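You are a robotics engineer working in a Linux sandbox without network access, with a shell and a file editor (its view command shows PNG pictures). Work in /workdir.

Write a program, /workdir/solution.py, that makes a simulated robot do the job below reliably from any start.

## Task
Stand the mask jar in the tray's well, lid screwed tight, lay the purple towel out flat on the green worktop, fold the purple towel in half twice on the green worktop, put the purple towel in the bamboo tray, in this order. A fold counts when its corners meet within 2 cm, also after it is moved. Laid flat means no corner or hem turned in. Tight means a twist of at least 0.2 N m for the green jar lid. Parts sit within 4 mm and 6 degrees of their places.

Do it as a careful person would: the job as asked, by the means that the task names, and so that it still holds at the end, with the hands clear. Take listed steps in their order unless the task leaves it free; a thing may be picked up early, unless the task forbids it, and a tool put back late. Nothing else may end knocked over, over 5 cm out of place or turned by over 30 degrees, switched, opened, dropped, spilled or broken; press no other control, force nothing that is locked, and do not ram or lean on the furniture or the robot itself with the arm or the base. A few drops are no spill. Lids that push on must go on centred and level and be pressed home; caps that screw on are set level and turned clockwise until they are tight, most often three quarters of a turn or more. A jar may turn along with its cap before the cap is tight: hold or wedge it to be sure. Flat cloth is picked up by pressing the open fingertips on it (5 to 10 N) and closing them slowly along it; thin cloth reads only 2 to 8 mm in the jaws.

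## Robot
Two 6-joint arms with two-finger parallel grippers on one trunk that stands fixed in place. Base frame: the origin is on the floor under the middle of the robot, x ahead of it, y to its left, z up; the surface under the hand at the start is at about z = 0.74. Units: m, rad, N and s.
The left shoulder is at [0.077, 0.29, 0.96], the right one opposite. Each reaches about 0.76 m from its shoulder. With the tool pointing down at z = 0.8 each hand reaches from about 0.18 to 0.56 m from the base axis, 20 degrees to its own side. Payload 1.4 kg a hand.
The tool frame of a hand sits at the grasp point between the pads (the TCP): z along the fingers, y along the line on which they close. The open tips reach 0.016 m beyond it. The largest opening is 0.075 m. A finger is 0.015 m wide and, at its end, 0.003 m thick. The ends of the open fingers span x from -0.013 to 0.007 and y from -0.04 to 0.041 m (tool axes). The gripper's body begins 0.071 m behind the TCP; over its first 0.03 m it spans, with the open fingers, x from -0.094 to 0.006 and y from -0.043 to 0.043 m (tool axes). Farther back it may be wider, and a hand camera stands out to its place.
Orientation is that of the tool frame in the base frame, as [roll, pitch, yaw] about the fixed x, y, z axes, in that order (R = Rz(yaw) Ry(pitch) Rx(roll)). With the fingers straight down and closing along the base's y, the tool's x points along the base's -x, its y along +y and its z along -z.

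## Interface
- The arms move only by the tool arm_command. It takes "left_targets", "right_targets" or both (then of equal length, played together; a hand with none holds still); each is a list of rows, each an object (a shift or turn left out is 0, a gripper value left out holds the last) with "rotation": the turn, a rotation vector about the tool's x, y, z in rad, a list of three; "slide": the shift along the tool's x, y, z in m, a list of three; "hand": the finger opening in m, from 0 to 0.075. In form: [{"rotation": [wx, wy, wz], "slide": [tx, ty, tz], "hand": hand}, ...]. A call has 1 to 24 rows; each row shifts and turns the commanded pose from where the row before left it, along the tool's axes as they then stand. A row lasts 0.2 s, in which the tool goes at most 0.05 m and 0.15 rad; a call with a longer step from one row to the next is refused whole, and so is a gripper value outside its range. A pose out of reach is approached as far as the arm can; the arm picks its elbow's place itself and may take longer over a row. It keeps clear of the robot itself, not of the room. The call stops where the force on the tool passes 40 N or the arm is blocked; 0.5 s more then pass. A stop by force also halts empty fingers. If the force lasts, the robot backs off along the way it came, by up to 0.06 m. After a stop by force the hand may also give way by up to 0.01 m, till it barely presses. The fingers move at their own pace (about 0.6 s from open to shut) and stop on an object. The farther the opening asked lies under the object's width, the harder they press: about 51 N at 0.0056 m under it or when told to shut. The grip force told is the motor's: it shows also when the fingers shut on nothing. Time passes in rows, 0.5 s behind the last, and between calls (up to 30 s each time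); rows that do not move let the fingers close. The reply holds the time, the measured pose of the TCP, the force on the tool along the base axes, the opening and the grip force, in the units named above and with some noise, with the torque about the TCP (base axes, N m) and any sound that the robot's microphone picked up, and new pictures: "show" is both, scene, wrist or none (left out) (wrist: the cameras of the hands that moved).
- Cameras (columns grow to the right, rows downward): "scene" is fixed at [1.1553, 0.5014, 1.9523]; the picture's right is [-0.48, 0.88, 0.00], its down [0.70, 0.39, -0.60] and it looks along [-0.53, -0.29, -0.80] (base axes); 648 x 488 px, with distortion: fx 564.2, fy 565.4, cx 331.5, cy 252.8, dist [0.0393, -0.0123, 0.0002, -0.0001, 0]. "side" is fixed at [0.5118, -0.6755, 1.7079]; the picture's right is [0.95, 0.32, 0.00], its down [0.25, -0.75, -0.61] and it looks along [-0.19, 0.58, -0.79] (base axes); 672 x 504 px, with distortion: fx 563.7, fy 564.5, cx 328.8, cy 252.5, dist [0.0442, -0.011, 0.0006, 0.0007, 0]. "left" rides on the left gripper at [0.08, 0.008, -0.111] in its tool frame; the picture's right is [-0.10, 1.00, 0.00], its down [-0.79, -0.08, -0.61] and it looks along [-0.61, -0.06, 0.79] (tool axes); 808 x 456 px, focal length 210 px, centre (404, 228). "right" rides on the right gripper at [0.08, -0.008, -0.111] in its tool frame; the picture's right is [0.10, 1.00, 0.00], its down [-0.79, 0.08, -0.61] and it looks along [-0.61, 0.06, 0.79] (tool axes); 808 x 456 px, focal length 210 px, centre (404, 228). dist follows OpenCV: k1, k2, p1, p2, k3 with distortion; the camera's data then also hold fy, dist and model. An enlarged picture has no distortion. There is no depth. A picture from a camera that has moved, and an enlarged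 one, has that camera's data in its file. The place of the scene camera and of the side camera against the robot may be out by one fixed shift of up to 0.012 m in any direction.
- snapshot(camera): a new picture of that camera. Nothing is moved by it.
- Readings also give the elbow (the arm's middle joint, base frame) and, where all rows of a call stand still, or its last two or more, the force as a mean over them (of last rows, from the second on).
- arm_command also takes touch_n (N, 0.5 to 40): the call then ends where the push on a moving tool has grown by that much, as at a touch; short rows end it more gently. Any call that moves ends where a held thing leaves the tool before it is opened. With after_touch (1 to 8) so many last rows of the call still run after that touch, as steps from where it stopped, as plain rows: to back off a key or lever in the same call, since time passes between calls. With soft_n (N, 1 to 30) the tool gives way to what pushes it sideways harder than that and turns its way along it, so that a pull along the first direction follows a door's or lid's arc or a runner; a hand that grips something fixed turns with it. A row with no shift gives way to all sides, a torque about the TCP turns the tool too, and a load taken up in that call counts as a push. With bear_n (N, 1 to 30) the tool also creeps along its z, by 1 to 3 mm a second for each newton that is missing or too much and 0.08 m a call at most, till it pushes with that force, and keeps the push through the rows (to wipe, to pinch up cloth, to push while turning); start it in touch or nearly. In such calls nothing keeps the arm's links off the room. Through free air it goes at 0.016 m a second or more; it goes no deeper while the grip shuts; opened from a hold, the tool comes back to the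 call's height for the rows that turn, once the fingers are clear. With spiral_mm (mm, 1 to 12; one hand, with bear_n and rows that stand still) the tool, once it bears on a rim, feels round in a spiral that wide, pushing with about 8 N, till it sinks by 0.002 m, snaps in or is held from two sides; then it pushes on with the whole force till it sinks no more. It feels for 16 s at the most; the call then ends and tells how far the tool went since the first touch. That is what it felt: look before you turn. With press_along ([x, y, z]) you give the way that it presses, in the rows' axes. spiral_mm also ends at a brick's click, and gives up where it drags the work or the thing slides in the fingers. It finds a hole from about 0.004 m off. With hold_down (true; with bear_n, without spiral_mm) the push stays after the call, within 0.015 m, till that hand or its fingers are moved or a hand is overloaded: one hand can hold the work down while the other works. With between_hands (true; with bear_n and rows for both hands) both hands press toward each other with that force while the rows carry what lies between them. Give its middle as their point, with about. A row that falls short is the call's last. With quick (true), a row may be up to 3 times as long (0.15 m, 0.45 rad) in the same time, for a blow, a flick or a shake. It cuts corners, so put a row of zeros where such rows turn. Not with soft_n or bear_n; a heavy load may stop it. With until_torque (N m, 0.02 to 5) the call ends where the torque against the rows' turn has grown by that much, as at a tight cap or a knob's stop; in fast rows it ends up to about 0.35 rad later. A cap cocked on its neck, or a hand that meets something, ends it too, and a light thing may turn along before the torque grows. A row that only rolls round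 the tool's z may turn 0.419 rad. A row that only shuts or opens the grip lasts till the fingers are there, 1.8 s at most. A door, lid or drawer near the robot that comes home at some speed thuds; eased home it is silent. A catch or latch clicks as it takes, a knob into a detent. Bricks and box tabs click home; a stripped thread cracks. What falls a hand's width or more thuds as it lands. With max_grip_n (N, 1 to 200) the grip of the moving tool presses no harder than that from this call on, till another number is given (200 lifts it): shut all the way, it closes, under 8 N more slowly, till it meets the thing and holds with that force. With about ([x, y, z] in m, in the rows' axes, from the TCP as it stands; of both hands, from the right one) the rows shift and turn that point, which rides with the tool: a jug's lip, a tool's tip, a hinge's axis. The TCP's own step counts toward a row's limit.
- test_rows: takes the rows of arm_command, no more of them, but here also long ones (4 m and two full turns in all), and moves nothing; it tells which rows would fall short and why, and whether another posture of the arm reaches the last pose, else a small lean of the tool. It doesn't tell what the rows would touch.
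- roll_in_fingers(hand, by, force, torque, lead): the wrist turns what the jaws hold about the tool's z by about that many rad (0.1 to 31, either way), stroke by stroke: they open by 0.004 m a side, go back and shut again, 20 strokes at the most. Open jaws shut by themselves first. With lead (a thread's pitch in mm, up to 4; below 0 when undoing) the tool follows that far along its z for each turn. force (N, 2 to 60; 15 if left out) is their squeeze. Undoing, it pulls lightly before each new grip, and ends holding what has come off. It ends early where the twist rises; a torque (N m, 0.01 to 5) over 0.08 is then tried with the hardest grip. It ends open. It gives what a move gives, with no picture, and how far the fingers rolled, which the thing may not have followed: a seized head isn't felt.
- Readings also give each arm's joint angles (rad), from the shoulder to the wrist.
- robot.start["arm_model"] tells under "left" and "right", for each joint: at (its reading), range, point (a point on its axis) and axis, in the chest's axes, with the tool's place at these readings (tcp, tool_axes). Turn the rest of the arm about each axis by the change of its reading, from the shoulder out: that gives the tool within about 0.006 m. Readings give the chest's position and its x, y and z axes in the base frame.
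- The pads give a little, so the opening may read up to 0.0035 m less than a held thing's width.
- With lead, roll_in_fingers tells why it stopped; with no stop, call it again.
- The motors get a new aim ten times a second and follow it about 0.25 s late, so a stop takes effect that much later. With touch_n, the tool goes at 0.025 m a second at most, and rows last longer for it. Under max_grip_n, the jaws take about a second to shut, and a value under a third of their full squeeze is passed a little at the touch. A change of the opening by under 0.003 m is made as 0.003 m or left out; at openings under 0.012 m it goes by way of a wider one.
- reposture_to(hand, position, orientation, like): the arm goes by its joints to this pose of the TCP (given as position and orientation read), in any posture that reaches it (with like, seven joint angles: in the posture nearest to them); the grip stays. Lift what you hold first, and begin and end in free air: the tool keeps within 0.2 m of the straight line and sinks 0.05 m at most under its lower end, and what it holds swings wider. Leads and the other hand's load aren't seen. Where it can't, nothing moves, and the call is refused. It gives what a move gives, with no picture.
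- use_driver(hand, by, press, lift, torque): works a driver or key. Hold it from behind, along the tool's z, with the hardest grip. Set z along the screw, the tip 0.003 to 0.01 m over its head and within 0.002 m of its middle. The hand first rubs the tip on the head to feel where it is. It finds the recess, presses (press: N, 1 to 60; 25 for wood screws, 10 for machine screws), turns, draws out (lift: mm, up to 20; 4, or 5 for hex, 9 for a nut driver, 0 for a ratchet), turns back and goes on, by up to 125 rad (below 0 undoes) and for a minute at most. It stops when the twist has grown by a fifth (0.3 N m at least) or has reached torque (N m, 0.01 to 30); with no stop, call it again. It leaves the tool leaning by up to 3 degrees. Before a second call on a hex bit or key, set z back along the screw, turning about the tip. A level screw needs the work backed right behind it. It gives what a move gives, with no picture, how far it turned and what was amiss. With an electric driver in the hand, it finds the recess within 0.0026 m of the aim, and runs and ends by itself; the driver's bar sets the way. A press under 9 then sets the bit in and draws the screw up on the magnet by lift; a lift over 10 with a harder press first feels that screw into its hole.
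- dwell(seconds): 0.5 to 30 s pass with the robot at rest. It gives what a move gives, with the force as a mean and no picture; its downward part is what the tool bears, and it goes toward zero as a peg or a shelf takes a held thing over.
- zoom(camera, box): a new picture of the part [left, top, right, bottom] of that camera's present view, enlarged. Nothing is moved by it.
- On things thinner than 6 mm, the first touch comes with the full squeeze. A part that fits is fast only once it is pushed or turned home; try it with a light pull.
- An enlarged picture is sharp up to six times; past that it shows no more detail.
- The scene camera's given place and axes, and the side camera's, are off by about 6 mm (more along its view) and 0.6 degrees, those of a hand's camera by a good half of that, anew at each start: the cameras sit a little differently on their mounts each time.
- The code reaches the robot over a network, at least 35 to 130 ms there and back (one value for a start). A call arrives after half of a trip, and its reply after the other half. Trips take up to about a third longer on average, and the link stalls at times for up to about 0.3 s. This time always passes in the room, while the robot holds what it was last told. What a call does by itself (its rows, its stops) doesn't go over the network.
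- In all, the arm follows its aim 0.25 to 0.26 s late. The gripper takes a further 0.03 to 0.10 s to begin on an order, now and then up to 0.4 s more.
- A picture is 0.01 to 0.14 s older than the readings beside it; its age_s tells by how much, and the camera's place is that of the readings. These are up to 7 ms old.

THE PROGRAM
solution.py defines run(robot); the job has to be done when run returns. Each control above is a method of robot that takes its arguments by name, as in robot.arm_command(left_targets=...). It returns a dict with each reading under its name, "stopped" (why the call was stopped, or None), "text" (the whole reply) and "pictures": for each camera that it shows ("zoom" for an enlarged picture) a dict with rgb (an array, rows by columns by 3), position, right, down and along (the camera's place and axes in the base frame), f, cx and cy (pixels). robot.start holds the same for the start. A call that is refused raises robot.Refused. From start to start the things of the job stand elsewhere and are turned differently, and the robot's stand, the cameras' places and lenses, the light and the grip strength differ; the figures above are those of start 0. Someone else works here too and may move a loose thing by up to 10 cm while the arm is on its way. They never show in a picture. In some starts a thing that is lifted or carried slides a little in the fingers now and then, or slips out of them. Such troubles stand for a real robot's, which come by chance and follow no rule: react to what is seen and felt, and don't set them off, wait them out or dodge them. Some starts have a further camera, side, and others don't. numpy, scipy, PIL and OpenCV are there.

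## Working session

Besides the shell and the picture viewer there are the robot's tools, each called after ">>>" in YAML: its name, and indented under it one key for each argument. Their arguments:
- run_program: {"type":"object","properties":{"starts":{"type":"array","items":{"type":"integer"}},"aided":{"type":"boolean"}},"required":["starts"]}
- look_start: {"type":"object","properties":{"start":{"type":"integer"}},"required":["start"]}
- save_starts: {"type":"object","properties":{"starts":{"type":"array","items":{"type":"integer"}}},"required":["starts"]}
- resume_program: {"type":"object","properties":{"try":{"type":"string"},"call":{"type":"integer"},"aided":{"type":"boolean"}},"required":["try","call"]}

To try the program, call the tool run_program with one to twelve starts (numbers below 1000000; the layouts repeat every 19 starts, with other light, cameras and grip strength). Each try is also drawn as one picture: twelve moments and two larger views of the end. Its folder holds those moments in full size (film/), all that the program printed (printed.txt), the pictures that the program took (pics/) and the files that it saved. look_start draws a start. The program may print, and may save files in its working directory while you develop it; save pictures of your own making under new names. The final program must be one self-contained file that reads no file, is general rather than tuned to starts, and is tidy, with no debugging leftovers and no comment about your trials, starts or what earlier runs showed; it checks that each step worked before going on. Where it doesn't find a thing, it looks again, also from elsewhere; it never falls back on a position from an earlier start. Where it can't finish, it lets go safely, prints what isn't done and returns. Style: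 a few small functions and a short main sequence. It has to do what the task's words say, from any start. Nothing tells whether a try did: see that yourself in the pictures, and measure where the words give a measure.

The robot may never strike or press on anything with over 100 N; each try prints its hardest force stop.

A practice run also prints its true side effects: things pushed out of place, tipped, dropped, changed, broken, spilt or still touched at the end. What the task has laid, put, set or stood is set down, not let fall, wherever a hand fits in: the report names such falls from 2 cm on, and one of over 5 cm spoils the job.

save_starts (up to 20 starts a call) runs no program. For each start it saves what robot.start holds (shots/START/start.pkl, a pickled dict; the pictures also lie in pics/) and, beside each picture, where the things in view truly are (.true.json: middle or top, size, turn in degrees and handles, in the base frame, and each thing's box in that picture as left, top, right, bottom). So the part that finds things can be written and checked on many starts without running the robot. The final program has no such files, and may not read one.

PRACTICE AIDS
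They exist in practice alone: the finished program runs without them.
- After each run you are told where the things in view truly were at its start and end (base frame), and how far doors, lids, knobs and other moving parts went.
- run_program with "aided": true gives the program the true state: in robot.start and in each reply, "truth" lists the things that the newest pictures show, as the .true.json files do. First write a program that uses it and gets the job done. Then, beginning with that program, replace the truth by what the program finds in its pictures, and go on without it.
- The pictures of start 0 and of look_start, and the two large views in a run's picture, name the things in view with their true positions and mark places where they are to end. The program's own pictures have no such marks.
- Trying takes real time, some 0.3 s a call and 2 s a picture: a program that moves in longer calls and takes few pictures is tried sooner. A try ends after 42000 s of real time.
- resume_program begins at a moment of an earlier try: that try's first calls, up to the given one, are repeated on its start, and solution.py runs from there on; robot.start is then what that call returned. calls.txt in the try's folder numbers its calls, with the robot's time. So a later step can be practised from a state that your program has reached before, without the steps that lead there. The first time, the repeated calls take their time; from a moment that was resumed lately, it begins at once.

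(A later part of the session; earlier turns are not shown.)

```bash
cd /workdir; python3 -c "
import json,pickle
for i in range(19):
    s=pickle.load(open(f'shots/{i}/start.pkl','rb'))
    d={}
    for c in s['pictures']:
        t=json.load(open(f'shots/{i}/pics/000_{c}.true.json'))
        for k in t['things']:
            d.setdefault(k['name'],k); d[k['name']].setdefault('cams',[]).append(c)
    print(i, {c:(p['rgb'].shape[:2],p['f']) for c,p in s['pictures'].items()}, s['pictures']['side']['position'])
    for n,k in d.items():
        k=dict(k); k.pop('box',None); k.pop('name'); k.pop('corners',None)
        print('    ',n,k)
"
python3 -c "
from PIL import Image
for cam in ['scene','side','left','right']:
    ims=[Image.open(f'/workdir/shots/{i}/pics/000_{cam}.png').convert('RGB') for i in range(19)]
    for part,(a,b) in enumerate([(0,9),(9,19)]):
        W,H=640,480 if cam in('scene','side') else 361
        sub=ims[a:b]
        m=Image.new('RGB',(W*3,H*((len(sub)+2)//3)))
        for j,im in enumerate(sub): m.paste(im.resize((W,H)),((j%3)*W,(j//3)*H))
        m.save(f'/tmp/m_{cam}_{part}.png')
"
```

```text
0 {'scene': ((488, 648), 564.2), 'right': ((456, 808), 209.6), 'left': ((456, 808), 209.6), 'side': ((504, 672), 563.7)} [ 0.5118 -0.6755  1.7079]
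     mask jar {'centre': [0.412, 0.37, 0.764], 'size': [0.054, 0.054, 0.048], 'yaw': 0.0, 'tilt': 0, 'foot_top_z': [0.74, 0.788], 'cams': ['scene', 'right', 'left', 'side']}
     green jar lid {'centre': [0.506, 0.371, 0.747], 'size': [0.056, 0.056, 0.014], 'yaw': 146.0, 'tilt': 0, 'foot_top_z': [0.74, 0.754], 'cams': ['scene', 'right', 'left', 'side']}
     purple towel {'centre': [0.357, 0.093, 0.764], 'top_z': 0.816, 'own_corners': [[0.27, 0.072, 0.743], [0.391, -0.031, 0.743], [0.471, 0.134, 0.743], [0.257, 0.111, 0.765]], 'lies_open': 0.26, 'cams': ['scene', 'right', 'left', 'side']}
     green worktop {'top': [0.435, -0.012, 0.74], 'size': [0.915, 0.61], 'yaw': -90.0, 'cams': ['scene', 'right', 'left', 'side']}
     tray {'top': [0.301, -0.348, 0.745], 'size': [0.18, 0.261], 'yaw': -90.0, 'cams': ['scene', 'right', 'left', 'side']}
     bamboo tray {'centre': [0.337, -0.348, 0.753], 'size': [0.19, 0.344, 0.026], 'yaw': -90.0, 'tilt': 0, 'foot_top_z': [0.74, 0.766], 'cams': ['scene', 'right', 'left', 'side']}
1 {'scene': ((488, 648), 664.6), 'right': ((456, 808), 209.6), 'left': ((456, 808), 209.6), 'side': ((504, 672), 519.2)} [ 0.4231 -0.7786  1.5517]
     mask jar {'centre': [0.62, 0.358, 0.764], 'size': [0.054, 0.054, 0.048], 'yaw': 161.0, 'tilt': 0, 'foot_top_z': [0.74, 0.788], 'cams': ['scene', 'right', 'left', 'side']}
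     green jar lid {'centre': [0.433, 0.34, 0.747], 'size': [0.056, 0.056, 0.014], 'yaw': 95.0, 'tilt': 0, 'foot_top_z': [0.74, 0.754], 'cams': ['scene', 'right', 'left', 'side']}
     purple towel {'centre': [0.547, 0.082, 0.763], 'top_z': 0.808, 'own_corners': [[0.455, 0.028, 0.743], [0.62, -0.02, 0.743], [0.675, 0.13, 0.743], [0.455, 0.035, 0.776]], 'lies_open': 0.27, 'cams': ['scene', 'right', 'left', 'side']}
     green worktop {'top': [0.585, 0.038, 0.74], 'size': [0.915, 0.61], 'yaw': -90.0, 'cams': ['scene', 'right', 'left', 'side']}
     tray {'top': [0.451, -0.298, 0.745], 'size': [0.18, 0.261], 'yaw': -90.0, 'cams': ['scene', 'right', 'left', 'side']}
     compact lid {'centre': [0.455, 0.62, 0.814], 'handles': [[0.422, 0.62, 0.813]], 'moves': 'turns', 'axis': [0.0, 1.0, 0.0], 'pivot': [0.488, 0.62, 0.811], 'now': -0.0, 'shut_open': [0.0, 115.0], 'cams': ['scene', 'right', 'left', 'side']}
     blush compact {'centre': [0.455, 0.62, 0.805], 'size': [0.066, 0.063, 0.011], 'yaw': -90.0, 'tilt': 0, 'foot_top_z': [0.8, 0.811], 'cams': ['scene', 'right', 'left', 'side']}
     tester wipe {'centre': [0.554, 0.567, 0.804], 'top_z': 0.806, 'own_corners': [[0.523, 0.6, 0.803], [0.525, 0.54, 0.803], [0.585, 0.534, 0.803], [0.583, 0.594, 0.803]], 'lies_open': 1.0, 'cams': ['scene', 'right', 'left', 'side']}
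     stray mascara {'centre': [0.545, 0.68, 0.86], 'size': [0.017, 0.017, 0.12], 'yaw': 0.0, 'tilt': 0, 'foot_top_z': [0.8, 0.92], 'cams': ['scene', 'right', 'left', 'side']}
     tester brush {'centre': [0.488, 0.737, 0.808], 'size': [0.022, 0.022, 0.167], 'yaw': 86.0, 'tilt': 88, 'foot_top_z': [0.791, 0.824], 'cams': ['scene', 'scene', 'right', 'right', 'left', 'left', 'side', 'side']}
     bamboo tray {'centre': [0.487, -0.298, 0.753], 'size': [0.19, 0.344, 0.026], 'yaw': -90.0, 'tilt': 0, 'foot_top_z': [0.74, 0.766], 'cams': ['scene', 'right', 'left', 'side']}
2 {'scene': ((488, 648), 598.6), 'right': ((456, 808), 209.6), 'left': ((456, 808), 209.6), 'side': ((504, 672), 675.6)} [ 0.2052 -1.5572  1.7729]
     mask jar {'centre': [0.554, 0.383, 0.764], 'size': [0.054, 0.054, 0.048], 'yaw': -53.0, 'tilt': 0, 'foot_top_z': [0.74, 0.788], 'cams': ['scene', 'right', 'left', 'side']}
     green jar lid {'centre': [0.461, 0.219, 0.747], 'size': [0.056, 0.056, 0.014], 'yaw': -75.0, 'tilt': 0, 'foot_top_z': [0.74, 0.754], 'cams': ['scene', 'right', 'left', 'side']}
     purple towel {'centre': [0.354, 0.099, 0.764], 'top_z': 0.81, 'own_corners': [[0.278, 0.022, 0.743], [0.45, 0.011, 0.743], [0.445, 0.189, 0.754], [0.276, 0.038, 0.772]], 'lies_open': 0.27, 'cams': ['scene', 'right', 'left', 'side']}
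     green worktop {'top': [0.435, -0.012, 0.74], 'size': [0.915, 0.61], 'yaw': -90.0, 'cams': ['scene', 'right', 'left', 'side']}
     tray {'top': [0.301, -0.348, 0.745], 'size': [0.18, 0.261], 'yaw': -90.0, 'cams': ['scene', 'right', 'left', 'side']}
     compact lid {'centre': [0.305, 0.57, 0.814], 'handles': [[0.272, 0.57, 0.813]], 'moves': 'turns', 'axis': [0.0, 1.0, 0.0], 'pivot': [0.338, 0.57, 0.811], 'now': -0.0, 'shut_open': [0.0, 115.0], 'cams': ['scene', 'right', 'left', 'side']}
     blush compact {'centre': [0.305, 0.57, 0.805], 'size': [0.066, 0.063, 0.011], 'yaw': -90.0, 'tilt': 0, 'foot_top_z': [0.8, 0.811], 'cams': ['scene', 'right', 'left', 'side']}
     tester wipe {'centre': [0.404, 0.517, 0.804], 'top_z': 0.806, 'own_corners': [[0.373, 0.55, 0.803], [0.375, 0.49, 0.803], [0.435, 0.484, 0.803], [0.433, 0.544, 0.803]], 'lies_open': 1.0, 'cams': ['scene', 'right', 'left', 'side']}
     stray mascara {'centre': [0.395, 0.63, 0.86], 'size': [0.017, 0.017, 0.12], 'yaw': 0.0, 'tilt': 0, 'foot_top_z': [0.8, 0.92], 'cams': ['scene', 'right', 'left', 'side']}
     tester brush {'centre': [0.338, 0.687, 0.808], 'size': [0.022, 0.022, 0.167], 'yaw': 86.0, 'tilt': 88, 'foot_top_z': [0.791, 0.824], 'cams': ['scene', 'scene', 'right', 'right', 'left', 'left', 'side', 'side']}
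     bamboo tray {'centre': [0.337, -0.348, 0.753], 'size': [0.19, 0.344, 0.026], 'yaw': -90.0, 'tilt': 0, 'foot_top_z': [0.74, 0.766], 'cams': ['scene', 'right', 'left', 'side']}
     glass cloth {'centre': [0.538, 0.588, 0.803], 'top_z': 0.805, 'own_corners': [[0.459, 0.66, 0.804], [0.467, 0.512, 0.803], [0.614, 0.517, 0.803], [0.606, 0.665, 0.803]], 'lies_open': 1.0, 'cams': ['scene', 'right', 'left', 'side']}
3 {'scene': ((488, 648), 511.0), 'right': ((456, 808), 209.6), 'left': ((456, 808), 209.6), 'side': ((504, 672), 675.6)} [ 0.7886 -0.8922  1.9035]
     mask jar {'centre': [0.559, 0.282, 0.764], 'size': [0.054, 0.054, 0.048], 'yaw': 117.0, 'tilt': 0, 'foot_top_z': [0.74, 0.788], 'cams': ['scene', 'right', 'left', 'side']}
     green jar lid {'centre': [0.297, 0.427, 0.747], 'size': [0.056, 0.056, 0.014], 'yaw': 39.0, 'tilt': 0, 'foot_top_z': [0.74, 0.754], 'cams': ['scene', 'right', 'left', 'side']}
     purple towel {'centre': [0.525, 0.118, 0.764], 'top_z': 0.814, 'own_corners': [[0.438, 0.046, 0.743], [0.606, 0.015, 0.743], [0.593, 0.191, 0.762], [0.436, 0.079, 0.773]], 'lies_open': 0.26, 'cams': ['scene', 'right', 'left', 'side']}
     green worktop {'top': [0.535, 0.038, 0.74], 'size': [0.915, 0.61], 'yaw': -90.0, 'cams': ['scene', 'right', 'left', 'side']}
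     tray {'top': [0.401, -0.298, 0.745], 'size': [0.18, 0.261], 'yaw': -90.0, 'cams': ['scene', 'right', 'left', 'side']}
     compact lid {'centre': [0.405, 0.62, 0.814], 'handles': [[0.372, 0.62, 0.813]], 'moves': 'turns', 'axis': [0.0, 1.0, 0.0], 'pivot': [0.438, 0.62, 0.811], 'now': -0.0, 'shut_open': [0.0, 115.0], 'cams': ['scene', 'right', 'left', 'side']}
     blush compact {'centre': [0.405, 0.62, 0.805], 'size': [0.066, 0.063, 0.011], 'yaw': -90.0, 'tilt': 0, 'foot_top_z': [0.8, 0.811], 'cams': ['scene', 'right', 'left', 'side']}
     bamboo tray {'centre': [0.437, -0.298, 0.753], 'size': [0.19, 0.344, 0.026], 'yaw': -90.0, 'tilt': 0, 'foot_top_z': [0.74, 0.766], 'cams': ['scene', 'right', 'left', 'side']}
     tester wipe {'centre': [0.504, 0.567, 0.804], 'top_z': 0.806, 'own_corners': [[0.473, 0.6, 0.803], [0.475, 0.54, 0.803], [0.535, 0.534, 0.803], [0.533, 0.594, 0.803]], 'lies_open': 1.0, 'cams': ['scene', 'right', 'left', 'side']}
     stray mascara {'centre': [0.495, 0.68, 0.86], 'size': [0.017, 0.017, 0.12], 'yaw': 0.0, 'tilt': 0, 'foot_top_z': [0.8, 0.92], 'cams': ['scene', 'right', 'left', 'side']}
     tester brush {'centre': [0.438, 0.737, 0.808], 'size': [0.022, 0.022, 0.167], 'yaw': 86.0, 'tilt': 88, 'foot_top_z': [0.791, 0.824], 'cams': ['scene', 'scene', 'right', 'right', 'left', 'left', 'side', 'side']}
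4 {'scene': ((488, 648), 664.6), 'right': ((456, 808), 209.6), 'left': ((456, 808), 209.6), 'side': ((504, 672), 675.6)} [ 0.0936 -1.1763  1.5826]
     mask jar {'centre': [0.332, 0.252, 0.764], 'size': [0.054, 0.054, 0.048], 'yaw': -62.0, 'tilt': 0, 'foot_top_z': [0.74, 0.788], 'cams': ['scene', 'right', 'left', 'side']}
     green jar lid {'centre': [0.66, 0.279, 0.747], 'size': [0.056, 0.056, 0.014], 'yaw': 65.0, 'tilt': 0, 'foot_top_z': [0.74, 0.754], 'cams': ['scene', 'right', 'left', 'side']}
     purple towel {'centre': [0.562, 0.068, 0.763], 'top_z': 0.806, 'own_corners': [[0.467, 0.021, 0.743], [0.619, -0.05, 0.743], [0.712, 0.092, 0.749], [0.469, 0.046, 0.769]], 'lies_open': 0.28, 'cams': ['scene', 'right', 'left', 'side']}
     green worktop {'top': [0.535, -0.012, 0.74], 'size': [0.915, 0.61], 'yaw': -90.0, 'cams': ['scene', 'right', 'left', 'side']}
     tray {'top': [0.401, -0.348, 0.745], 'size': [0.18, 0.261], 'yaw': -90.0, 'cams': ['scene', 'right', 'left', 'side']}
     compact lid {'centre': [0.405, 0.57, 0.814], 'handles': [[0.372, 0.57, 0.813]], 'moves': 'turns', 'axis': [0.0, 1.0, 0.0], 'pivot': [0.438, 0.57, 0.811], 'now': -0.0, 'shut_open': [0.0, 115.0], 'cams': ['scene', 'right', 'left', 'side']}
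     blush compact {'centre': [0.405, 0.57, 0.805], 'size': [0.066, 0.063, 0.011], 'yaw': -90.0, 'tilt': 0, 'foot_top_z': [0.8, 0.811], 'cams': ['scene', 'right', 'left', 'side']}
     tester wipe {'centre': [0.504, 0.517, 0.804], 'top_z': 0.806, 'own_corners': [[0.473, 0.55, 0.803], [0.475, 0.49, 0.803], [0.535, 0.484, 0.803], [0.533, 0.544, 0.803]], 'lies_open': 1.0, 'cams': ['scene', 'right', 'left', 'side']}
     stray mascara {'centre': [0.495, 0.63, 0.86], 'size': [0.017, 0.017, 0.12], 'yaw': 0.0, 'tilt': 0, 'foot_top_z': [0.8, 0.92], 'cams': ['scene', 'right', 'left', 'side']}
     tester brush {'centre': [0.438, 0.687, 0.808], 'size': [0.022, 0.022, 0.167], 'yaw': 86.0, 'tilt': 88, 'foot_top_z': [0.791, 0.824], 'cams': ['scene', 'scene', 'right', 'right', 'left', 'left', 'side', 'side']}
     bamboo tray {'centre': [0.437, -0.348, 0.753], 'size': [0.19, 0.344, 0.026], 'yaw': -90.0, 'tilt': 0, 'foot_top_z': [0.74, 0.766], 'cams': ['scene', 'right', 'left', 'side']}
     glass cloth {'centre': [0.638, 0.588, 0.803], 'top_z': 0.805, 'own_corners': [[0.559, 0.66, 0.804], [0.567, 0.512, 0.803], [0.714, 0.517, 0.803], [0.706, 0.665, 0.803]], 'lies_open': 1.0, 'cams': ['scene', 'right', 'left', 'side']}
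5 {'scene': ((488, 648), 664.6), 'right': ((456, 808), 209.6), 'left': ((456, 808), 209.6), 'side': ((504, 672), 675.6)} [ 1.0883 -0.5246  1.9999]
     mask jar {'centre': [0.366, 0.229, 0.764], 'size': [0.054, 0.054, 0.048], 'yaw': 138.0, 'tilt': 0, 'foot_top_z': [0.74, 0.788], 'cams': ['scene', 'right', 'left', 'side']}
     green jar lid {'centre': [0.389, 0.393, 0.747], 'size': [0.056, 0.056, 0.014], 'yaw': 128.0, 'tilt': 0, 'foot_top_z': [0.74, 0.754], 'cams': ['scene', 'right', 'left', 'side']}
     purple towel {'centre': [0.415, 0.008, 0.766], 'top_z': 0.829, 'own_corners': [[0.326, -0.039, 0.743], [0.478, -0.104, 0.743], [0.521, 0.068, 0.743], [0.326, -0.022, 0.785]], 'lies_open': 0.24, 'cams': ['scene', 'right', 'left', 'side']}
     green worktop {'top': [0.435, -0.012, 0.74], 'size': [0.915, 0.61], 'yaw': -90.0, 'cams': ['scene', 'right', 'left', 'side']}
     tray {'top': [0.301, -0.348, 0.745], 'size': [0.18, 0.261], 'yaw': -90.0, 'cams': ['scene', 'right', 'left', 'side']}
     bamboo tray {'centre': [0.337, -0.348, 0.753], 'size': [0.19, 0.344, 0.026], 'yaw': -90.0, 'tilt': 0, 'foot_top_z': [0.74, 0.766], 'cams': ['scene', 'right', 'left', 'side']}
     tester wipe {'centre': [0.404, 0.517, 0.804], 'top_z': 0.806, 'own_corners': [[0.373, 0.55, 0.803], [0.375, 0.49, 0.803], [0.435, 0.484, 0.803], [0.433, 0.544, 0.803]], 'lies_open': 1.0, 'cams': ['scene', 'right', 'left', 'side']}
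     compact lid {'centre': [0.305, 0.57, 0.814], 'handles': [[0.272, 0.57, 0.813]], 'moves': 'turns', 'axis': [0.0, 1.0, 0.0], 'pivot': [0.338, 0.57, 0.811], 'now': -0.0, 'shut_open': [0.0, 115.0], 'cams': ['scene', 'right', 'left', 'side']}
6 {'scene': ((488, 648), 664.6), 'right': ((456, 808), 209.6), 'left': ((456, 808), 209.6), 'side': ((504, 672), 675.6)} [ 0.415  -0.9969  1.8982]
     mask jar {'centre': [0.444, 0.321, 0.764], 'size': [0.054, 0.054, 0.048], 'yaw': 47.0, 'tilt': 0, 'foot_top_z': [0.74, 0.788], 'cams': ['scene', 'right', 'left', 'side']}
     green jar lid {'centre': [0.365, 0.188, 0.747], 'size': [0.056, 0.056, 0.014], 'yaw': 69.0, 'tilt': 0, 'foot_top_z': [0.74, 0.754], 'cams': ['scene', 'right', 'left', 'side']}
     purple towel {'centre': [0.416, 0.055, 0.765], 'top_z': 0.816, 'own_corners': [[0.322, 0.017, 0.743], [0.462, -0.07, 0.743], [0.534, 0.103, 0.743], [0.313, 0.085, 0.762]], 'lies_open': 0.26, 'cams': ['scene', 'right', 'left', 'side']}
     green worktop {'top': [0.435, -0.012, 0.74], 'size': [0.915, 0.61], 'yaw': -90.0, 'cams': ['scene', 'right', 'left', 'side']}
     tray {'top': [0.301, -0.348, 0.745], 'size': [0.18, 0.261], 'yaw': -90.0, 'cams': ['scene', 'right', 'left', 'side']}
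     bamboo tray {'centre': [0.337, -0.348, 0.753], 'size': [0.19, 0.344, 0.026], 'yaw': -90.0, 'tilt': 0, 'foot_top_z': [0.74, 0.766], 'cams': ['scene', 'right', 'left', 'side']}
     tester wipe {'centre': [0.404, 0.517, 0.804], 'top_z': 0.806, 'own_corners': [[0.373, 0.55, 0.803], [0.375, 0.49, 0.803], [0.435, 0.484, 0.803], [0.433, 0.544, 0.803]], 'lies_open': 1.0, 'cams': ['scene', 'right', 'left', 'side']}
7 {'scene': ((488, 648), 621.5), 'right': ((456, 808), 209.6), 'left': ((456, 808), 209.6), 'side': ((504, 672), 656.9)} [ 0.641  -0.9084  1.419 ]
     mask jar {'centre': [0.315, 0.23, 0.764], 'size': [0.054, 0.054, 0.048], 'yaw': 95.0, 'tilt': 0, 'foot_top_z': [0.74, 0.788], 'cams': ['scene', 'right', 'left', 'side']}
     green jar lid {'centre': [0.519, 0.296, 0.747], 'size': [0.056, 0.056, 0.014], 'yaw': -33.0, 'tilt': 0, 'foot_top_z': [0.74, 0.754], 'cams': ['scene', 'right', 'left', 'side']}
     purple towel {'centre': [0.552, 0.049, 0.764], 'top_z': 0.809, 'own_corners': [[0.462, 0.003, 0.743], [0.617, -0.064, 0.743], [0.69, 0.079, 0.754], [0.458, 0.025, 0.762]], 'lies_open': 0.26, 'cams': ['scene', 'right', 'left', 'side']}
     green worktop {'top': [0.535, -0.012, 0.74], 'size': [0.915, 0.61], 'yaw': -90.0, 'cams': ['scene', 'right', 'left', 'side']}
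     tray {'top': [0.401, -0.348, 0.745], 'size': [0.18, 0.261], 'yaw': -90.0, 'cams': ['scene', 'right', 'left', 'side']}
     compact lid {'centre': [0.405, 0.57, 0.814], 'handles': [[0.372, 0.57, 0.813]], 'moves': 'turns', 'axis': [0.0, 1.0, 0.0], 'pivot': [0.438, 0.57, 0.811], 'now': -0.0, 'shut_open': [0.0, 115.0], 'cams': ['scene', 'right', 'left', 'side']}
     blush compact {'centre': [0.405, 0.57, 0.805], 'size': [0.066, 0.063, 0.011], 'yaw': -90.0, 'tilt': 0, 'foot_top_z': [0.8, 0.811], 'cams': ['scene', 'right', 'left', 'side']}
< truncated lines 83-132 >
...648), 634.6), 'right': ((456, 808), 209.6), 'left': ((456, 808), 209.6), 'side': ((504, 672), 670.7)} [1.0534 0.3512 1.6479]
     mask jar {'centre': [0.484, 0.354, 0.764], 'size': [0.054, 0.054, 0.048], 'yaw': 58.0, 'tilt': 0, 'foot_top_z': [0.74, 0.788], 'cams': ['scene', 'right', 'left', 'side']}
     green jar lid {'centre': [0.19, 0.397, 0.747], 'size': [0.056, 0.056, 0.014], 'yaw': -4.0, 'tilt': 0, 'foot_top_z': [0.74, 0.754], 'cams': ['scene', 'right', 'left', 'side']}
     purple towel {'centre': [0.372, 0.141, 0.764], 'top_z': 0.814, 'own_corners': [[0.296, 0.06, 0.743], [0.467, 0.053, 0.743], [0.499, 0.21, 0.747], [0.288, 0.091, 0.762]], 'lies_open': 0.26, 'cams': ['scene', 'right', 'left', 'side']}
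     green worktop {'top': [0.435, 0.038, 0.74], 'size': [0.915, 0.61], 'yaw': -90.0, 'cams': ['scene', 'right', 'left', 'side']}
     tray {'top': [0.301, -0.298, 0.745], 'size': [0.18, 0.261], 'yaw': -90.0, 'cams': ['scene', 'right', 'left', 'side']}
     compact lid {'centre': [0.305, 0.62, 0.814], 'handles': [[0.272, 0.62, 0.813]], 'moves': 'turns', 'axis': [0.0, 1.0, 0.0], 'pivot': [0.338, 0.62, 0.811], 'now': -0.0, 'shut_open': [0.0, 115.0], 'cams': ['scene', 'right', 'left', 'side']}
     blush compact {'centre': [0.305, 0.62, 0.805], 'size': [0.066, 0.063, 0.011], 'yaw': -90.0, 'tilt': 0, 'foot_top_z': [0.8, 0.811], 'cams': ['scene', 'right', 'left', 'side']}
     tester wipe {'centre': [0.404, 0.567, 0.804], 'top_z': 0.806, 'own_corners': [[0.373, 0.6, 0.803], [0.375, 0.54, 0.803], [0.435, 0.534, 0.803], [0.433, 0.594, 0.803]], 'lies_open': 1.0, 'cams': ['scene', 'right', 'left', 'side']}
     stray mascara {'centre': [0.395, 0.68, 0.86], 'size': [0.017, 0.017, 0.12], 'yaw': 0.0, 'tilt': 0, 'foot_top_z': [0.8, 0.92], 'cams': ['scene', 'right', 'left', 'side']}
     bamboo tray {'centre': [0.337, -0.298, 0.753], 'size': [0.19, 0.344, 0.026], 'yaw': -90.0, 'tilt': 0, 'foot_top_z': [0.74, 0.766], 'cams': ['scene', 'right', 'left', 'side']}
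     tester brush {'centre': [0.338, 0.737, 0.808], 'size': [0.022, 0.022, 0.167], 'yaw': 86.0, 'tilt': 88, 'foot_top_z': [0.791, 0.824], 'cams': ['scene', 'scene', 'right', 'right', 'left', 'left', 'side', 'side']}
     glass cloth {'centre': [0.538, 0.638, 0.803], 'top_z': 0.805, 'own_corners': [[0.459, 0.71, 0.804], [0.467, 0.562, 0.803], [0.614, 0.567, 0.803], [0.606, 0.715, 0.803]], 'lies_open': 1.0, 'cams': ['scene', 'right', 'left', 'side']}
13 {'scene': ((488, 648), 664.6), 'right': ((456, 808), 209.6), 'left': ((456, 808), 209.6), 'side': ((504, 672), 675.6)} [ 1.0706 -0.4479  2.0234]
     mask jar {'centre': [0.328, 0.376, 0.764], 'size': [0.054, 0.054, 0.048], 'yaw': -78.0, 'tilt': 0, 'foot_top_z': [0.74, 0.788], 'cams': ['scene', 'right', 'left', 'side']}
     green jar lid {'centre': [0.495, 0.354, 0.747], 'size': [0.056, 0.056, 0.014], 'yaw': 57.0, 'tilt': 0, 'foot_top_z': [0.74, 0.754], 'cams': ['scene', 'right', 'left', 'side']}
     purple towel {'centre': [0.368, 0.01, 0.766], 'top_z': 0.827, 'own_corners': [[0.296, -0.061, 0.743], [0.461, -0.083, 0.743], [0.45, 0.109, 0.743], [0.284, -0.035, 0.769]], 'lies_open': 0.26, 'cams': ['scene', 'right', 'left', 'side']}
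     green worktop {'top': [0.435, -0.012, 0.74], 'size': [0.915, 0.61], 'yaw': -90.0, 'cams': ['scene', 'right', 'left', 'side']}
     tray {'top': [0.301, -0.348, 0.745], 'size': [0.18, 0.261], 'yaw': -90.0, 'cams': ['scene', 'right', 'left', 'side']}
     compact lid {'centre': [0.305, 0.57, 0.814], 'handles': [[0.272, 0.57, 0.813]], 'moves': 'turns', 'axis': [0.0, 1.0, 0.0], 'pivot': [0.338, 0.57, 0.811], 'now': -0.0, 'shut_open': [0.0, 115.0], 'cams': ['scene', 'right', 'left', 'side']}
     blush compact {'centre': [0.305, 0.57, 0.805], 'size': [0.066, 0.063, 0.011], 'yaw': -90.0, 'tilt': 0, 'foot_top_z': [0.8, 0.811], 'cams': ['scene', 'right', 'left', 'side']}
     tester wipe {'centre': [0.404, 0.517, 0.804], 'top_z': 0.806, 'own_corners': [[0.373, 0.55, 0.803], [0.375, 0.49, 0.803], [0.435, 0.484, 0.803], [0.433, 0.544, 0.803]], 'lies_open': 1.0, 'cams': ['scene', 'right', 'left', 'side']}
     stray mascara {'centre': [0.395, 0.63, 0.86], 'size': [0.017, 0.017, 0.12], 'yaw': 0.0, 'tilt': 0, 'foot_top_z': [0.8, 0.92], 'cams': ['scene', 'right', 'left', 'side']}
     tester brush {'centre': [0.338, 0.687, 0.808], 'size': [0.022, 0.022, 0.167], 'yaw': 86.0, 'tilt': 88, 'foot_top_z': [0.791, 0.824], 'cams': ['scene', 'scene', 'right', 'right', 'left', 'left', 'side', 'side']}
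     bamboo tray {'centre': [0.337, -0.348, 0.753], 'size': [0.19, 0.344, 0.026], 'yaw': -90.0, 'tilt': 0, 'foot_top_z': [0.74, 0.766], 'cams': ['scene', 'right', 'left', 'side']}
     glass cloth {'centre': [0.538, 0.588, 0.803], 'top_z': 0.805, 'own_corners': [[0.459, 0.66, 0.804], [0.467, 0.512, 0.803], [0.614, 0.517, 0.803], [0.606, 0.665, 0.803]], 'lies_open': 1.0, 'cams': ['scene', 'right', 'left', 'side']}
14 {'scene': ((488, 648), 566.7), 'right': ((456, 808), 209.6), 'left': ((456, 808), 209.6), 'side': ((504, 672), 675.6)} [ 1.0205 -0.5818  1.6016]
     mask jar {'centre': [0.506, 0.336, 0.764], 'size': [0.054, 0.054, 0.048], 'yaw': 11.0, 'tilt': 0, 'foot_top_z': [0.74, 0.788], 'cams': ['scene', 'right', 'left', 'side']}
     green jar lid {'centre': [0.432, 0.227, 0.747], 'size': [0.056, 0.056, 0.014], 'yaw': -24.0, 'tilt': 0, 'foot_top_z': [0.74, 0.754], 'cams': ['scene', 'right', 'left', 'side']}
     purple towel {'centre': [0.466, 0.062, 0.762], 'top_z': 0.805, 'own_corners': [[0.374, 0.005, 0.743], [0.54, -0.039, 0.743], [0.602, 0.11, 0.743], [0.375, 0.006, 0.769]], 'lies_open': 0.27, 'cams': ['scene', 'right', 'left', 'side']}
     green worktop {'top': [0.535, -0.012, 0.74], 'size': [0.915, 0.61], 'yaw': -90.0, 'cams': ['scene', 'right', 'left', 'side']}
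     tray {'top': [0.401, -0.348, 0.745], 'size': [0.18, 0.261], 'yaw': -90.0, 'cams': ['scene', 'right', 'left', 'side']}
     bamboo tray {'centre': [0.437, -0.348, 0.753], 'size': [0.19, 0.344, 0.026], 'yaw': -90.0, 'tilt': 0, 'foot_top_z': [0.74, 0.766], 'cams': ['scene', 'right', 'left', 'side']}
15 {'scene': ((488, 648), 407.0), 'right': ((456, 808), 209.6), 'left': ((456, 808), 209.6), 'side': ((504, 672), 607.7)} [ 0.7023 -0.7261  1.5879]
     mask jar {'centre': [0.674, 0.35, 0.764], 'size': [0.054, 0.054, 0.048], 'yaw': -63.0, 'tilt': 0, 'foot_top_z': [0.74, 0.788], 'cams': ['scene', 'right', 'left', 'side']}
     green jar lid {'centre': [0.506, 0.318, 0.747], 'size': [0.056, 0.056, 0.014], 'yaw': 99.0, 'tilt': 0, 'foot_top_z': [0.74, 0.754], 'cams': ['scene', 'right', 'left', 'side']}
     purple towel {'centre': [0.498, 0.033, 0.764], 'top_z': 0.807, 'own_corners': [[0.412, 0.013, 0.743], [0.532, -0.09, 0.743], [0.633, 0.034, 0.759], [0.398, 0.012, 0.777]], 'lies_open': 0.27, 'cams': ['scene', 'right', 'left', 'side']}
     tray {'top': [0.401, -0.298, 0.745], 'size': [0.18, 0.261], 'yaw': -90.0, 'cams': ['scene', 'right', 'left', 'side']}
     compact lid {'centre': [0.405, 0.62, 0.814], 'handles': [[0.372, 0.62, 0.813]], 'moves': 'turns', 'axis': [0.0, 1.0, 0.0], 'pivot': [0.438, 0.62, 0.811], 'now': -0.0, 'shut_open': [0.0, 115.0], 'cams': ['scene', 'right', 'left', 'side']}
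     blush compact {'centre': [0.405, 0.62, 0.805], 'size': [0.066, 0.063, 0.011], 'yaw': -90.0, 'tilt': 0, 'foot_top_z': [0.8, 0.811], 'cams': ['scene', 'right', 'left', 'side']}
     tester wipe {'centre': [0.504, 0.567, 0.804], 'top_z': 0.806, 'own_corners': [[0.473, 0.6, 0.803], [0.475, 0.54, 0.803], [0.535, 0.534, 0.803], [0.533, 0.594, 0.803]], 'lies_open': 1.0, 'cams': ['scene', 'right', 'left', 'side']}
     stray mascara {'centre': [0.495, 0.68, 0.86], 'size': [0.017, 0.017, 0.12], 'yaw': 0.0, 'tilt': 0, 'foot_top_z': [0.8, 0.92], 'cams': ['scene', 'right', 'left', 'side']}
     bamboo tray {'centre': [0.437, -0.298, 0.753], 'size': [0.19, 0.344, 0.026], 'yaw': -90.0, 'tilt': 0, 'foot_top_z': [0.74, 0.766], 'cams': ['scene', 'right', 'left', 'side']}
     tester brush {'centre': [0.438, 0.737, 0.808], 'size': [0.022, 0.022, 0.167], 'yaw': 86.0, 'tilt': 88, 'foot_top_z': [0.791, 0.824], 'cams': ['scene', 'scene', 'right', 'right', 'left', 'left', 'side', 'side']}
16 {'scene': ((488, 648), 664.6), 'right': ((456, 808), 209.6), 'left': ((456, 808), 209.6), 'side': ((504, 672), 675.6)} [1.1306 0.3721 1.5803]
     mask jar {'centre': [0.365, 0.344, 0.764], 'size': [0.054, 0.054, 0.048], 'yaw': -161.0, 'tilt': 0, 'foot_top_z': [0.74, 0.788], 'cams': ['scene', 'right', 'left', 'side']}
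     green jar lid {'centre': [0.238, 0.479, 0.747], 'size': [0.056, 0.056, 0.014], 'yaw': -127.0, 'tilt': 0, 'foot_top_z': [0.74, 0.754], 'cams': ['scene', 'right', 'left', 'side']}
     purple towel {'centre': [0.407, 0.213, 0.765], 'top_z': 0.818, 'own_corners': [[0.326, 0.16, 0.743], [0.48, 0.102, 0.743], [0.52, 0.29, 0.743], [0.307, 0.196, 0.777]], 'lies_open': 0.27, 'cams': ['scene', 'right', 'left', 'side']}
     green worktop {'top': [0.435, 0.088, 0.74], 'size': [0.915, 0.61], 'yaw': -90.0, 'cams': ['scene', 'right', 'left', 'side']}
     tray {'top': [0.301, -0.248, 0.745], 'size': [0.18, 0.261], 'yaw': -90.0, 'cams': ['scene', 'right', 'left', 'side']}
     bamboo tray {'centre': [0.337, -0.248, 0.753], 'size': [0.19, 0.344, 0.026], 'yaw': -90.0, 'tilt': 0, 'foot_top_z': [0.74, 0.766], 'cams': ['scene', 'right', 'left', 'side']}
     tester wipe {'centre': [0.404, 0.617, 0.804], 'top_z': 0.806, 'own_corners': [[0.373, 0.65, 0.803], [0.375, 0.59, 0.803], [0.435, 0.584, 0.803], [0.433, 0.644, 0.803]], 'lies_open': 1.0, 'cams': ['scene', 'right', 'left', 'side']}
     compact lid {'centre': [0.305, 0.67, 0.814], 'handles': [[0.272, 0.67, 0.813]], 'moves': 'turns', 'axis': [0.0, 1.0, 0.0], 'pivot': [0.338, 0.67, 0.811], 'now': -0.0, 'shut_open': [0.0, 115.0], 'cams': ['scene', 'right', 'left', 'side']}
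     blush compact {'centre': [0.305, 0.67, 0.805], 'size': [0.066, 0.063, 0.011], 'yaw': -90.0, 'tilt': 0, 'foot_top_z': [0.8, 0.811], 'cams': ['scene', 'right', 'left', 'side']}
17 {'scene': ((488, 648), 664.6), 'right': ((456, 808), 209.6), 'left': ((456, 808), 209.6), 'side': ((504, 672), 675.6)} [ 0.9667 -1.3878  1.8283]
     mask jar {'centre': [0.545, 0.267, 0.764], 'size': [0.054, 0.054, 0.048], 'yaw': -86.0, 'tilt': 0, 'foot_top_z': [0.74, 0.788], 'cams': ['scene', 'right', 'left', 'side']}
     green jar lid {'centre': [0.253, 0.324, 0.747], 'size': [0.056, 0.056, 0.014], 'yaw': 68.0, 'tilt': 0, 'foot_top_z': [0.74, 0.754], 'cams': ['scene', 'right', 'left', 'side']}
     purple towel {'centre': [0.439, 0.132, 0.765], 'top_z': 0.812, 'own_corners': [[0.364, 0.059, 0.743], [0.528, 0.044, 0.743], [0.533, 0.218, 0.766], [0.354, 0.078, 0.773]], 'lies_open': 0.26, 'cams': ['scene', 'right', 'left', 'side']}
     green worktop {'top': [0.435, 0.038, 0.74], 'size': [0.915, 0.61], 'yaw': -90.0, 'cams': ['scene', 'right', 'left', 'side']}
     tray {'top': [0.301, -0.298, 0.745], 'size': [0.18, 0.261], 'yaw': -90.0, 'cams': ['scene', 'right', 'left', 'side']}
     compact lid {'centre': [0.305, 0.62, 0.814], 'handles': [[0.272, 0.62, 0.813]], 'moves': 'turns', 'axis': [0.0, 1.0, 0.0], 'pivot': [0.338, 0.62, 0.811], 'now': -0.0, 'shut_open': [0.0, 115.0], 'cams': ['scene', 'right', 'left', 'side']}
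     blush compact {'centre': [0.305, 0.62, 0.805], 'size': [0.066, 0.063, 0.011], 'yaw': -90.0, 'tilt': 0, 'foot_top_z': [0.8, 0.811], 'cams': ['scene', 'right', 'left', 'side']}
     tester wipe {'centre': [0.404, 0.567, 0.804], 'top_z': 0.806, 'own_corners': [[0.373, 0.6, 0.803], [0.375, 0.54, 0.803], [0.435, 0.534, 0.803], [0.433, 0.594, 0.803]], 'lies_open': 1.0, 'cams': ['scene', 'right', 'left', 'side']}
     stray mascara {'centre': [0.395, 0.68, 0.86], 'size': [0.017, 0.017, 0.12], 'yaw': 0.0, 'tilt': 0, 'foot_top_z': [0.8, 0.92], 'cams': ['scene', 'right', 'left', 'side']}
     tester brush {'centre': [0.338, 0.737, 0.808], 'size': [0.022, 0.022, 0.167], 'yaw': 86.0, 'tilt': 88, 'foot_top_z': [0.791, 0.824], 'cams': ['scene', 'scene', 'right', 'right', 'left', 'left', 'side', 'side']}
     bamboo tray {'centre': [0.337, -0.298, 0.753], 'size': [0.19, 0.344, 0.026], 'yaw': -90.0, 'tilt': 0, 'foot_top_z': [0.74, 0.766], 'cams': ['scene', 'right', 'left', 'side']}
     glass cloth {'centre': [0.538, 0.638, 0.803], 'top_z': 0.805, 'own_corners': [[0.459, 0.71, 0.804], [0.467, 0.562, 0.803], [0.614, 0.567, 0.803], [0.606, 0.715, 0.803]], 'lies_open': 1.0, 'cams': ['scene', 'right', 'left', 'side']}
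18 {'scene': ((488, 648), 618.3), 'right': ((456, 808), 209.6), 'left': ((456, 808), 209.6), 'side': ((504, 672), 513.5)} [0.9436 0.502  1.6598]
     mask jar {'centre': [0.497, 0.258, 0.764], 'size': [0.054, 0.054, 0.048], 'yaw': 128.0, 'tilt': 0, 'foot_top_z': [0.74, 0.788], 'cams': ['scene', 'right', 'left', 'side']}
     green jar lid {'centre': [0.583, 0.413, 0.747], 'size': [0.056, 0.056, 0.014], 'yaw': -122.0, 'tilt': 0, 'foot_top_z': [0.74, 0.754], 'cams': ['scene', 'right', 'left', 'side']}
     purple towel {'centre': [0.464, 0.122, 0.765], 'top_z': 0.819, 'own_corners': [[0.378, 0.099, 0.743], [0.499, -0.004, 0.743], [0.568, 0.149, 0.743], [0.366, 0.103, 0.778]], 'lies_open': 0.26, 'cams': ['scene', 'right', 'left', 'side']}
     green worktop {'top': [0.435, 0.038, 0.74], 'size': [0.915, 0.61], 'yaw': -90.0, 'cams': ['scene', 'right', 'left', 'side']}
     tray {'top': [0.301, -0.298, 0.745], 'size': [0.18, 0.261], 'yaw': -90.0, 'cams': ['scene', 'right', 'left', 'side']}
     compact lid {'centre': [0.305, 0.62, 0.814], 'handles': [[0.272, 0.62, 0.813]], 'moves': 'turns', 'axis': [0.0, 1.0, 0.0], 'pivot': [0.338, 0.62, 0.811], 'now': -0.0, 'shut_open': [0.0, 115.0], 'cams': ['scene', 'right', 'left', 'side']}
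     blush compact {'centre': [0.305, 0.62, 0.805], 'size': [0.066, 0.063, 0.011], 'yaw': -90.0, 'tilt': 0, 'foot_top_z': [0.8, 0.811], 'cams': ['scene', 'right', 'left', 'side']}
     tester wipe {'centre': [0.404, 0.567, 0.804], 'top_z': 0.806, 'own_corners': [[0.373, 0.6, 0.803], [0.375, 0.54, 0.803], [0.435, 0.534, 0.803], [0.433, 0.594, 0.803]], 'lies_open': 1.0, 'cams': ['scene', 'right', 'left', 'side']}
     stray mascara {'centre': [0.395, 0.68, 0.86], 'size': [0.017, 0.017, 0.12], 'yaw': 0.0, 'tilt': 0, 'foot_top_z': [0.8, 0.92], 'cams': ['scene', 'right', 'left', 'side']}
     bamboo tray {'centre': [0.337, -0.298, 0.753], 'size': [0.19, 0.344, 0.026], 'yaw': -90.0, 'tilt': 0, 'foot_top_z': [0.74, 0.766], 'cams': ['scene', 'right', 'left', 'side']}
     tester brush {'centre': [0.338, 0.737, 0.808], 'size': [0.022, 0.022, 0.167], 'yaw': 86.0, 'tilt': 88, 'foot_top_z': [0.791, 0.824], 'cams': ['scene', 'scene', 'right', 'right', 'left', 'left', 'side', 'side']}
     glass cloth {'centre': [0.538, 0.638, 0.803], 'top_z': 0.805, 'own_corners': [[0.459, 0.71, 0.804], [0.467, 0.562, 0.803], [0.614, 0.567, 0.803], [0.606, 0.715, 0.803]], 'lies_open': 1.0, 'cams': ['scene', 'right', 'left', 'side']}
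```

```bash
cd /workdir; python3 -c "
import json,pickle
for i in range(19):
    s=pickle.load(open(f'shots/{i}/start.pkl','rb'))
    d={}
    for c in s['pictures']:
        t=json.load(open(f'shots/{i}/pics/000_{c}.true.json'))
        for k in t['things']:
            d.setdefault(k['name'],k)
    g=lambda n,k='centre': d[n][k][:2] if n in d else None
    print(i,'jar',g('mask jar'),'lid',g('green jar lid'),'towel',g('purple towel'),'tray',g('bamboo tray'),d['bamboo tray']['yaw'])
"
```

```text
0 jar [0.412, 0.37] lid [0.506, 0.371] towel [0.357, 0.093] tray [0.337, -0.348] -90.0
1 jar [0.62, 0.358] lid [0.433, 0.34] towel [0.547, 0.082] tray [0.487, -0.298] -90.0
2 jar [0.554, 0.383] lid [0.461, 0.219] towel [0.354, 0.099] tray [0.337, -0.348] -90.0
3 jar [0.559, 0.282] lid [0.297, 0.427] towel [0.525, 0.118] tray [0.437, -0.298] -90.0
4 jar [0.332, 0.252] lid [0.66, 0.279] towel [0.562, 0.068] tray [0.437, -0.348] -90.0
5 jar [0.366, 0.229] lid [0.389, 0.393] towel [0.415, 0.008] tray [0.337, -0.348] -90.0
6 jar [0.444, 0.321] lid [0.365, 0.188] towel [0.416, 0.055] tray [0.337, -0.348] -90.0
7 jar [0.315, 0.23] lid [0.519, 0.296] towel [0.552, 0.049] tray [0.437, -0.348] -90.0
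8 jar [0.354, 0.429] lid [0.437, 0.304] towel [0.411, 0.114] tray [0.387, -0.298] -90.0
9 jar [0.371, 0.307] lid [0.294, 0.088] towel [0.428, 0.023] tray [0.387, -0.397] -90.0
10 jar [0.444, 0.243] lid [0.353, 0.292] towel [0.441, 0.039] tray [0.437, -0.348] -90.0
11 jar [0.498, 0.17] lid [0.252, 0.165] towel [0.394, 0.081] tray [0.337, -0.397] -90.0
12 jar [0.484, 0.354] lid [0.19, 0.397] towel [0.372, 0.141] tray [0.337, -0.298] -90.0
13 jar [0.328, 0.376] lid [0.495, 0.354] towel [0.368, 0.01] tray [0.337, -0.348] -90.0
14 jar [0.506, 0.336] lid [0.432, 0.227] towel [0.466, 0.062] tray [0.437, -0.348] -90.0
15 jar [0.674, 0.35] lid [0.506, 0.318] towel [0.498, 0.033] tray [0.437, -0.298] -90.0
16 jar [0.365, 0.344] lid [0.238, 0.479] towel [0.407, 0.213] tray [0.337, -0.248] -90.0
17 jar [0.545, 0.267] lid [0.253, 0.324] towel [0.439, 0.132] tray [0.337, -0.298] -90.0
18 jar [0.497, 0.258] lid [0.583, 0.413] towel [0.464, 0.122] tray [0.337, -0.298] -90.0
```

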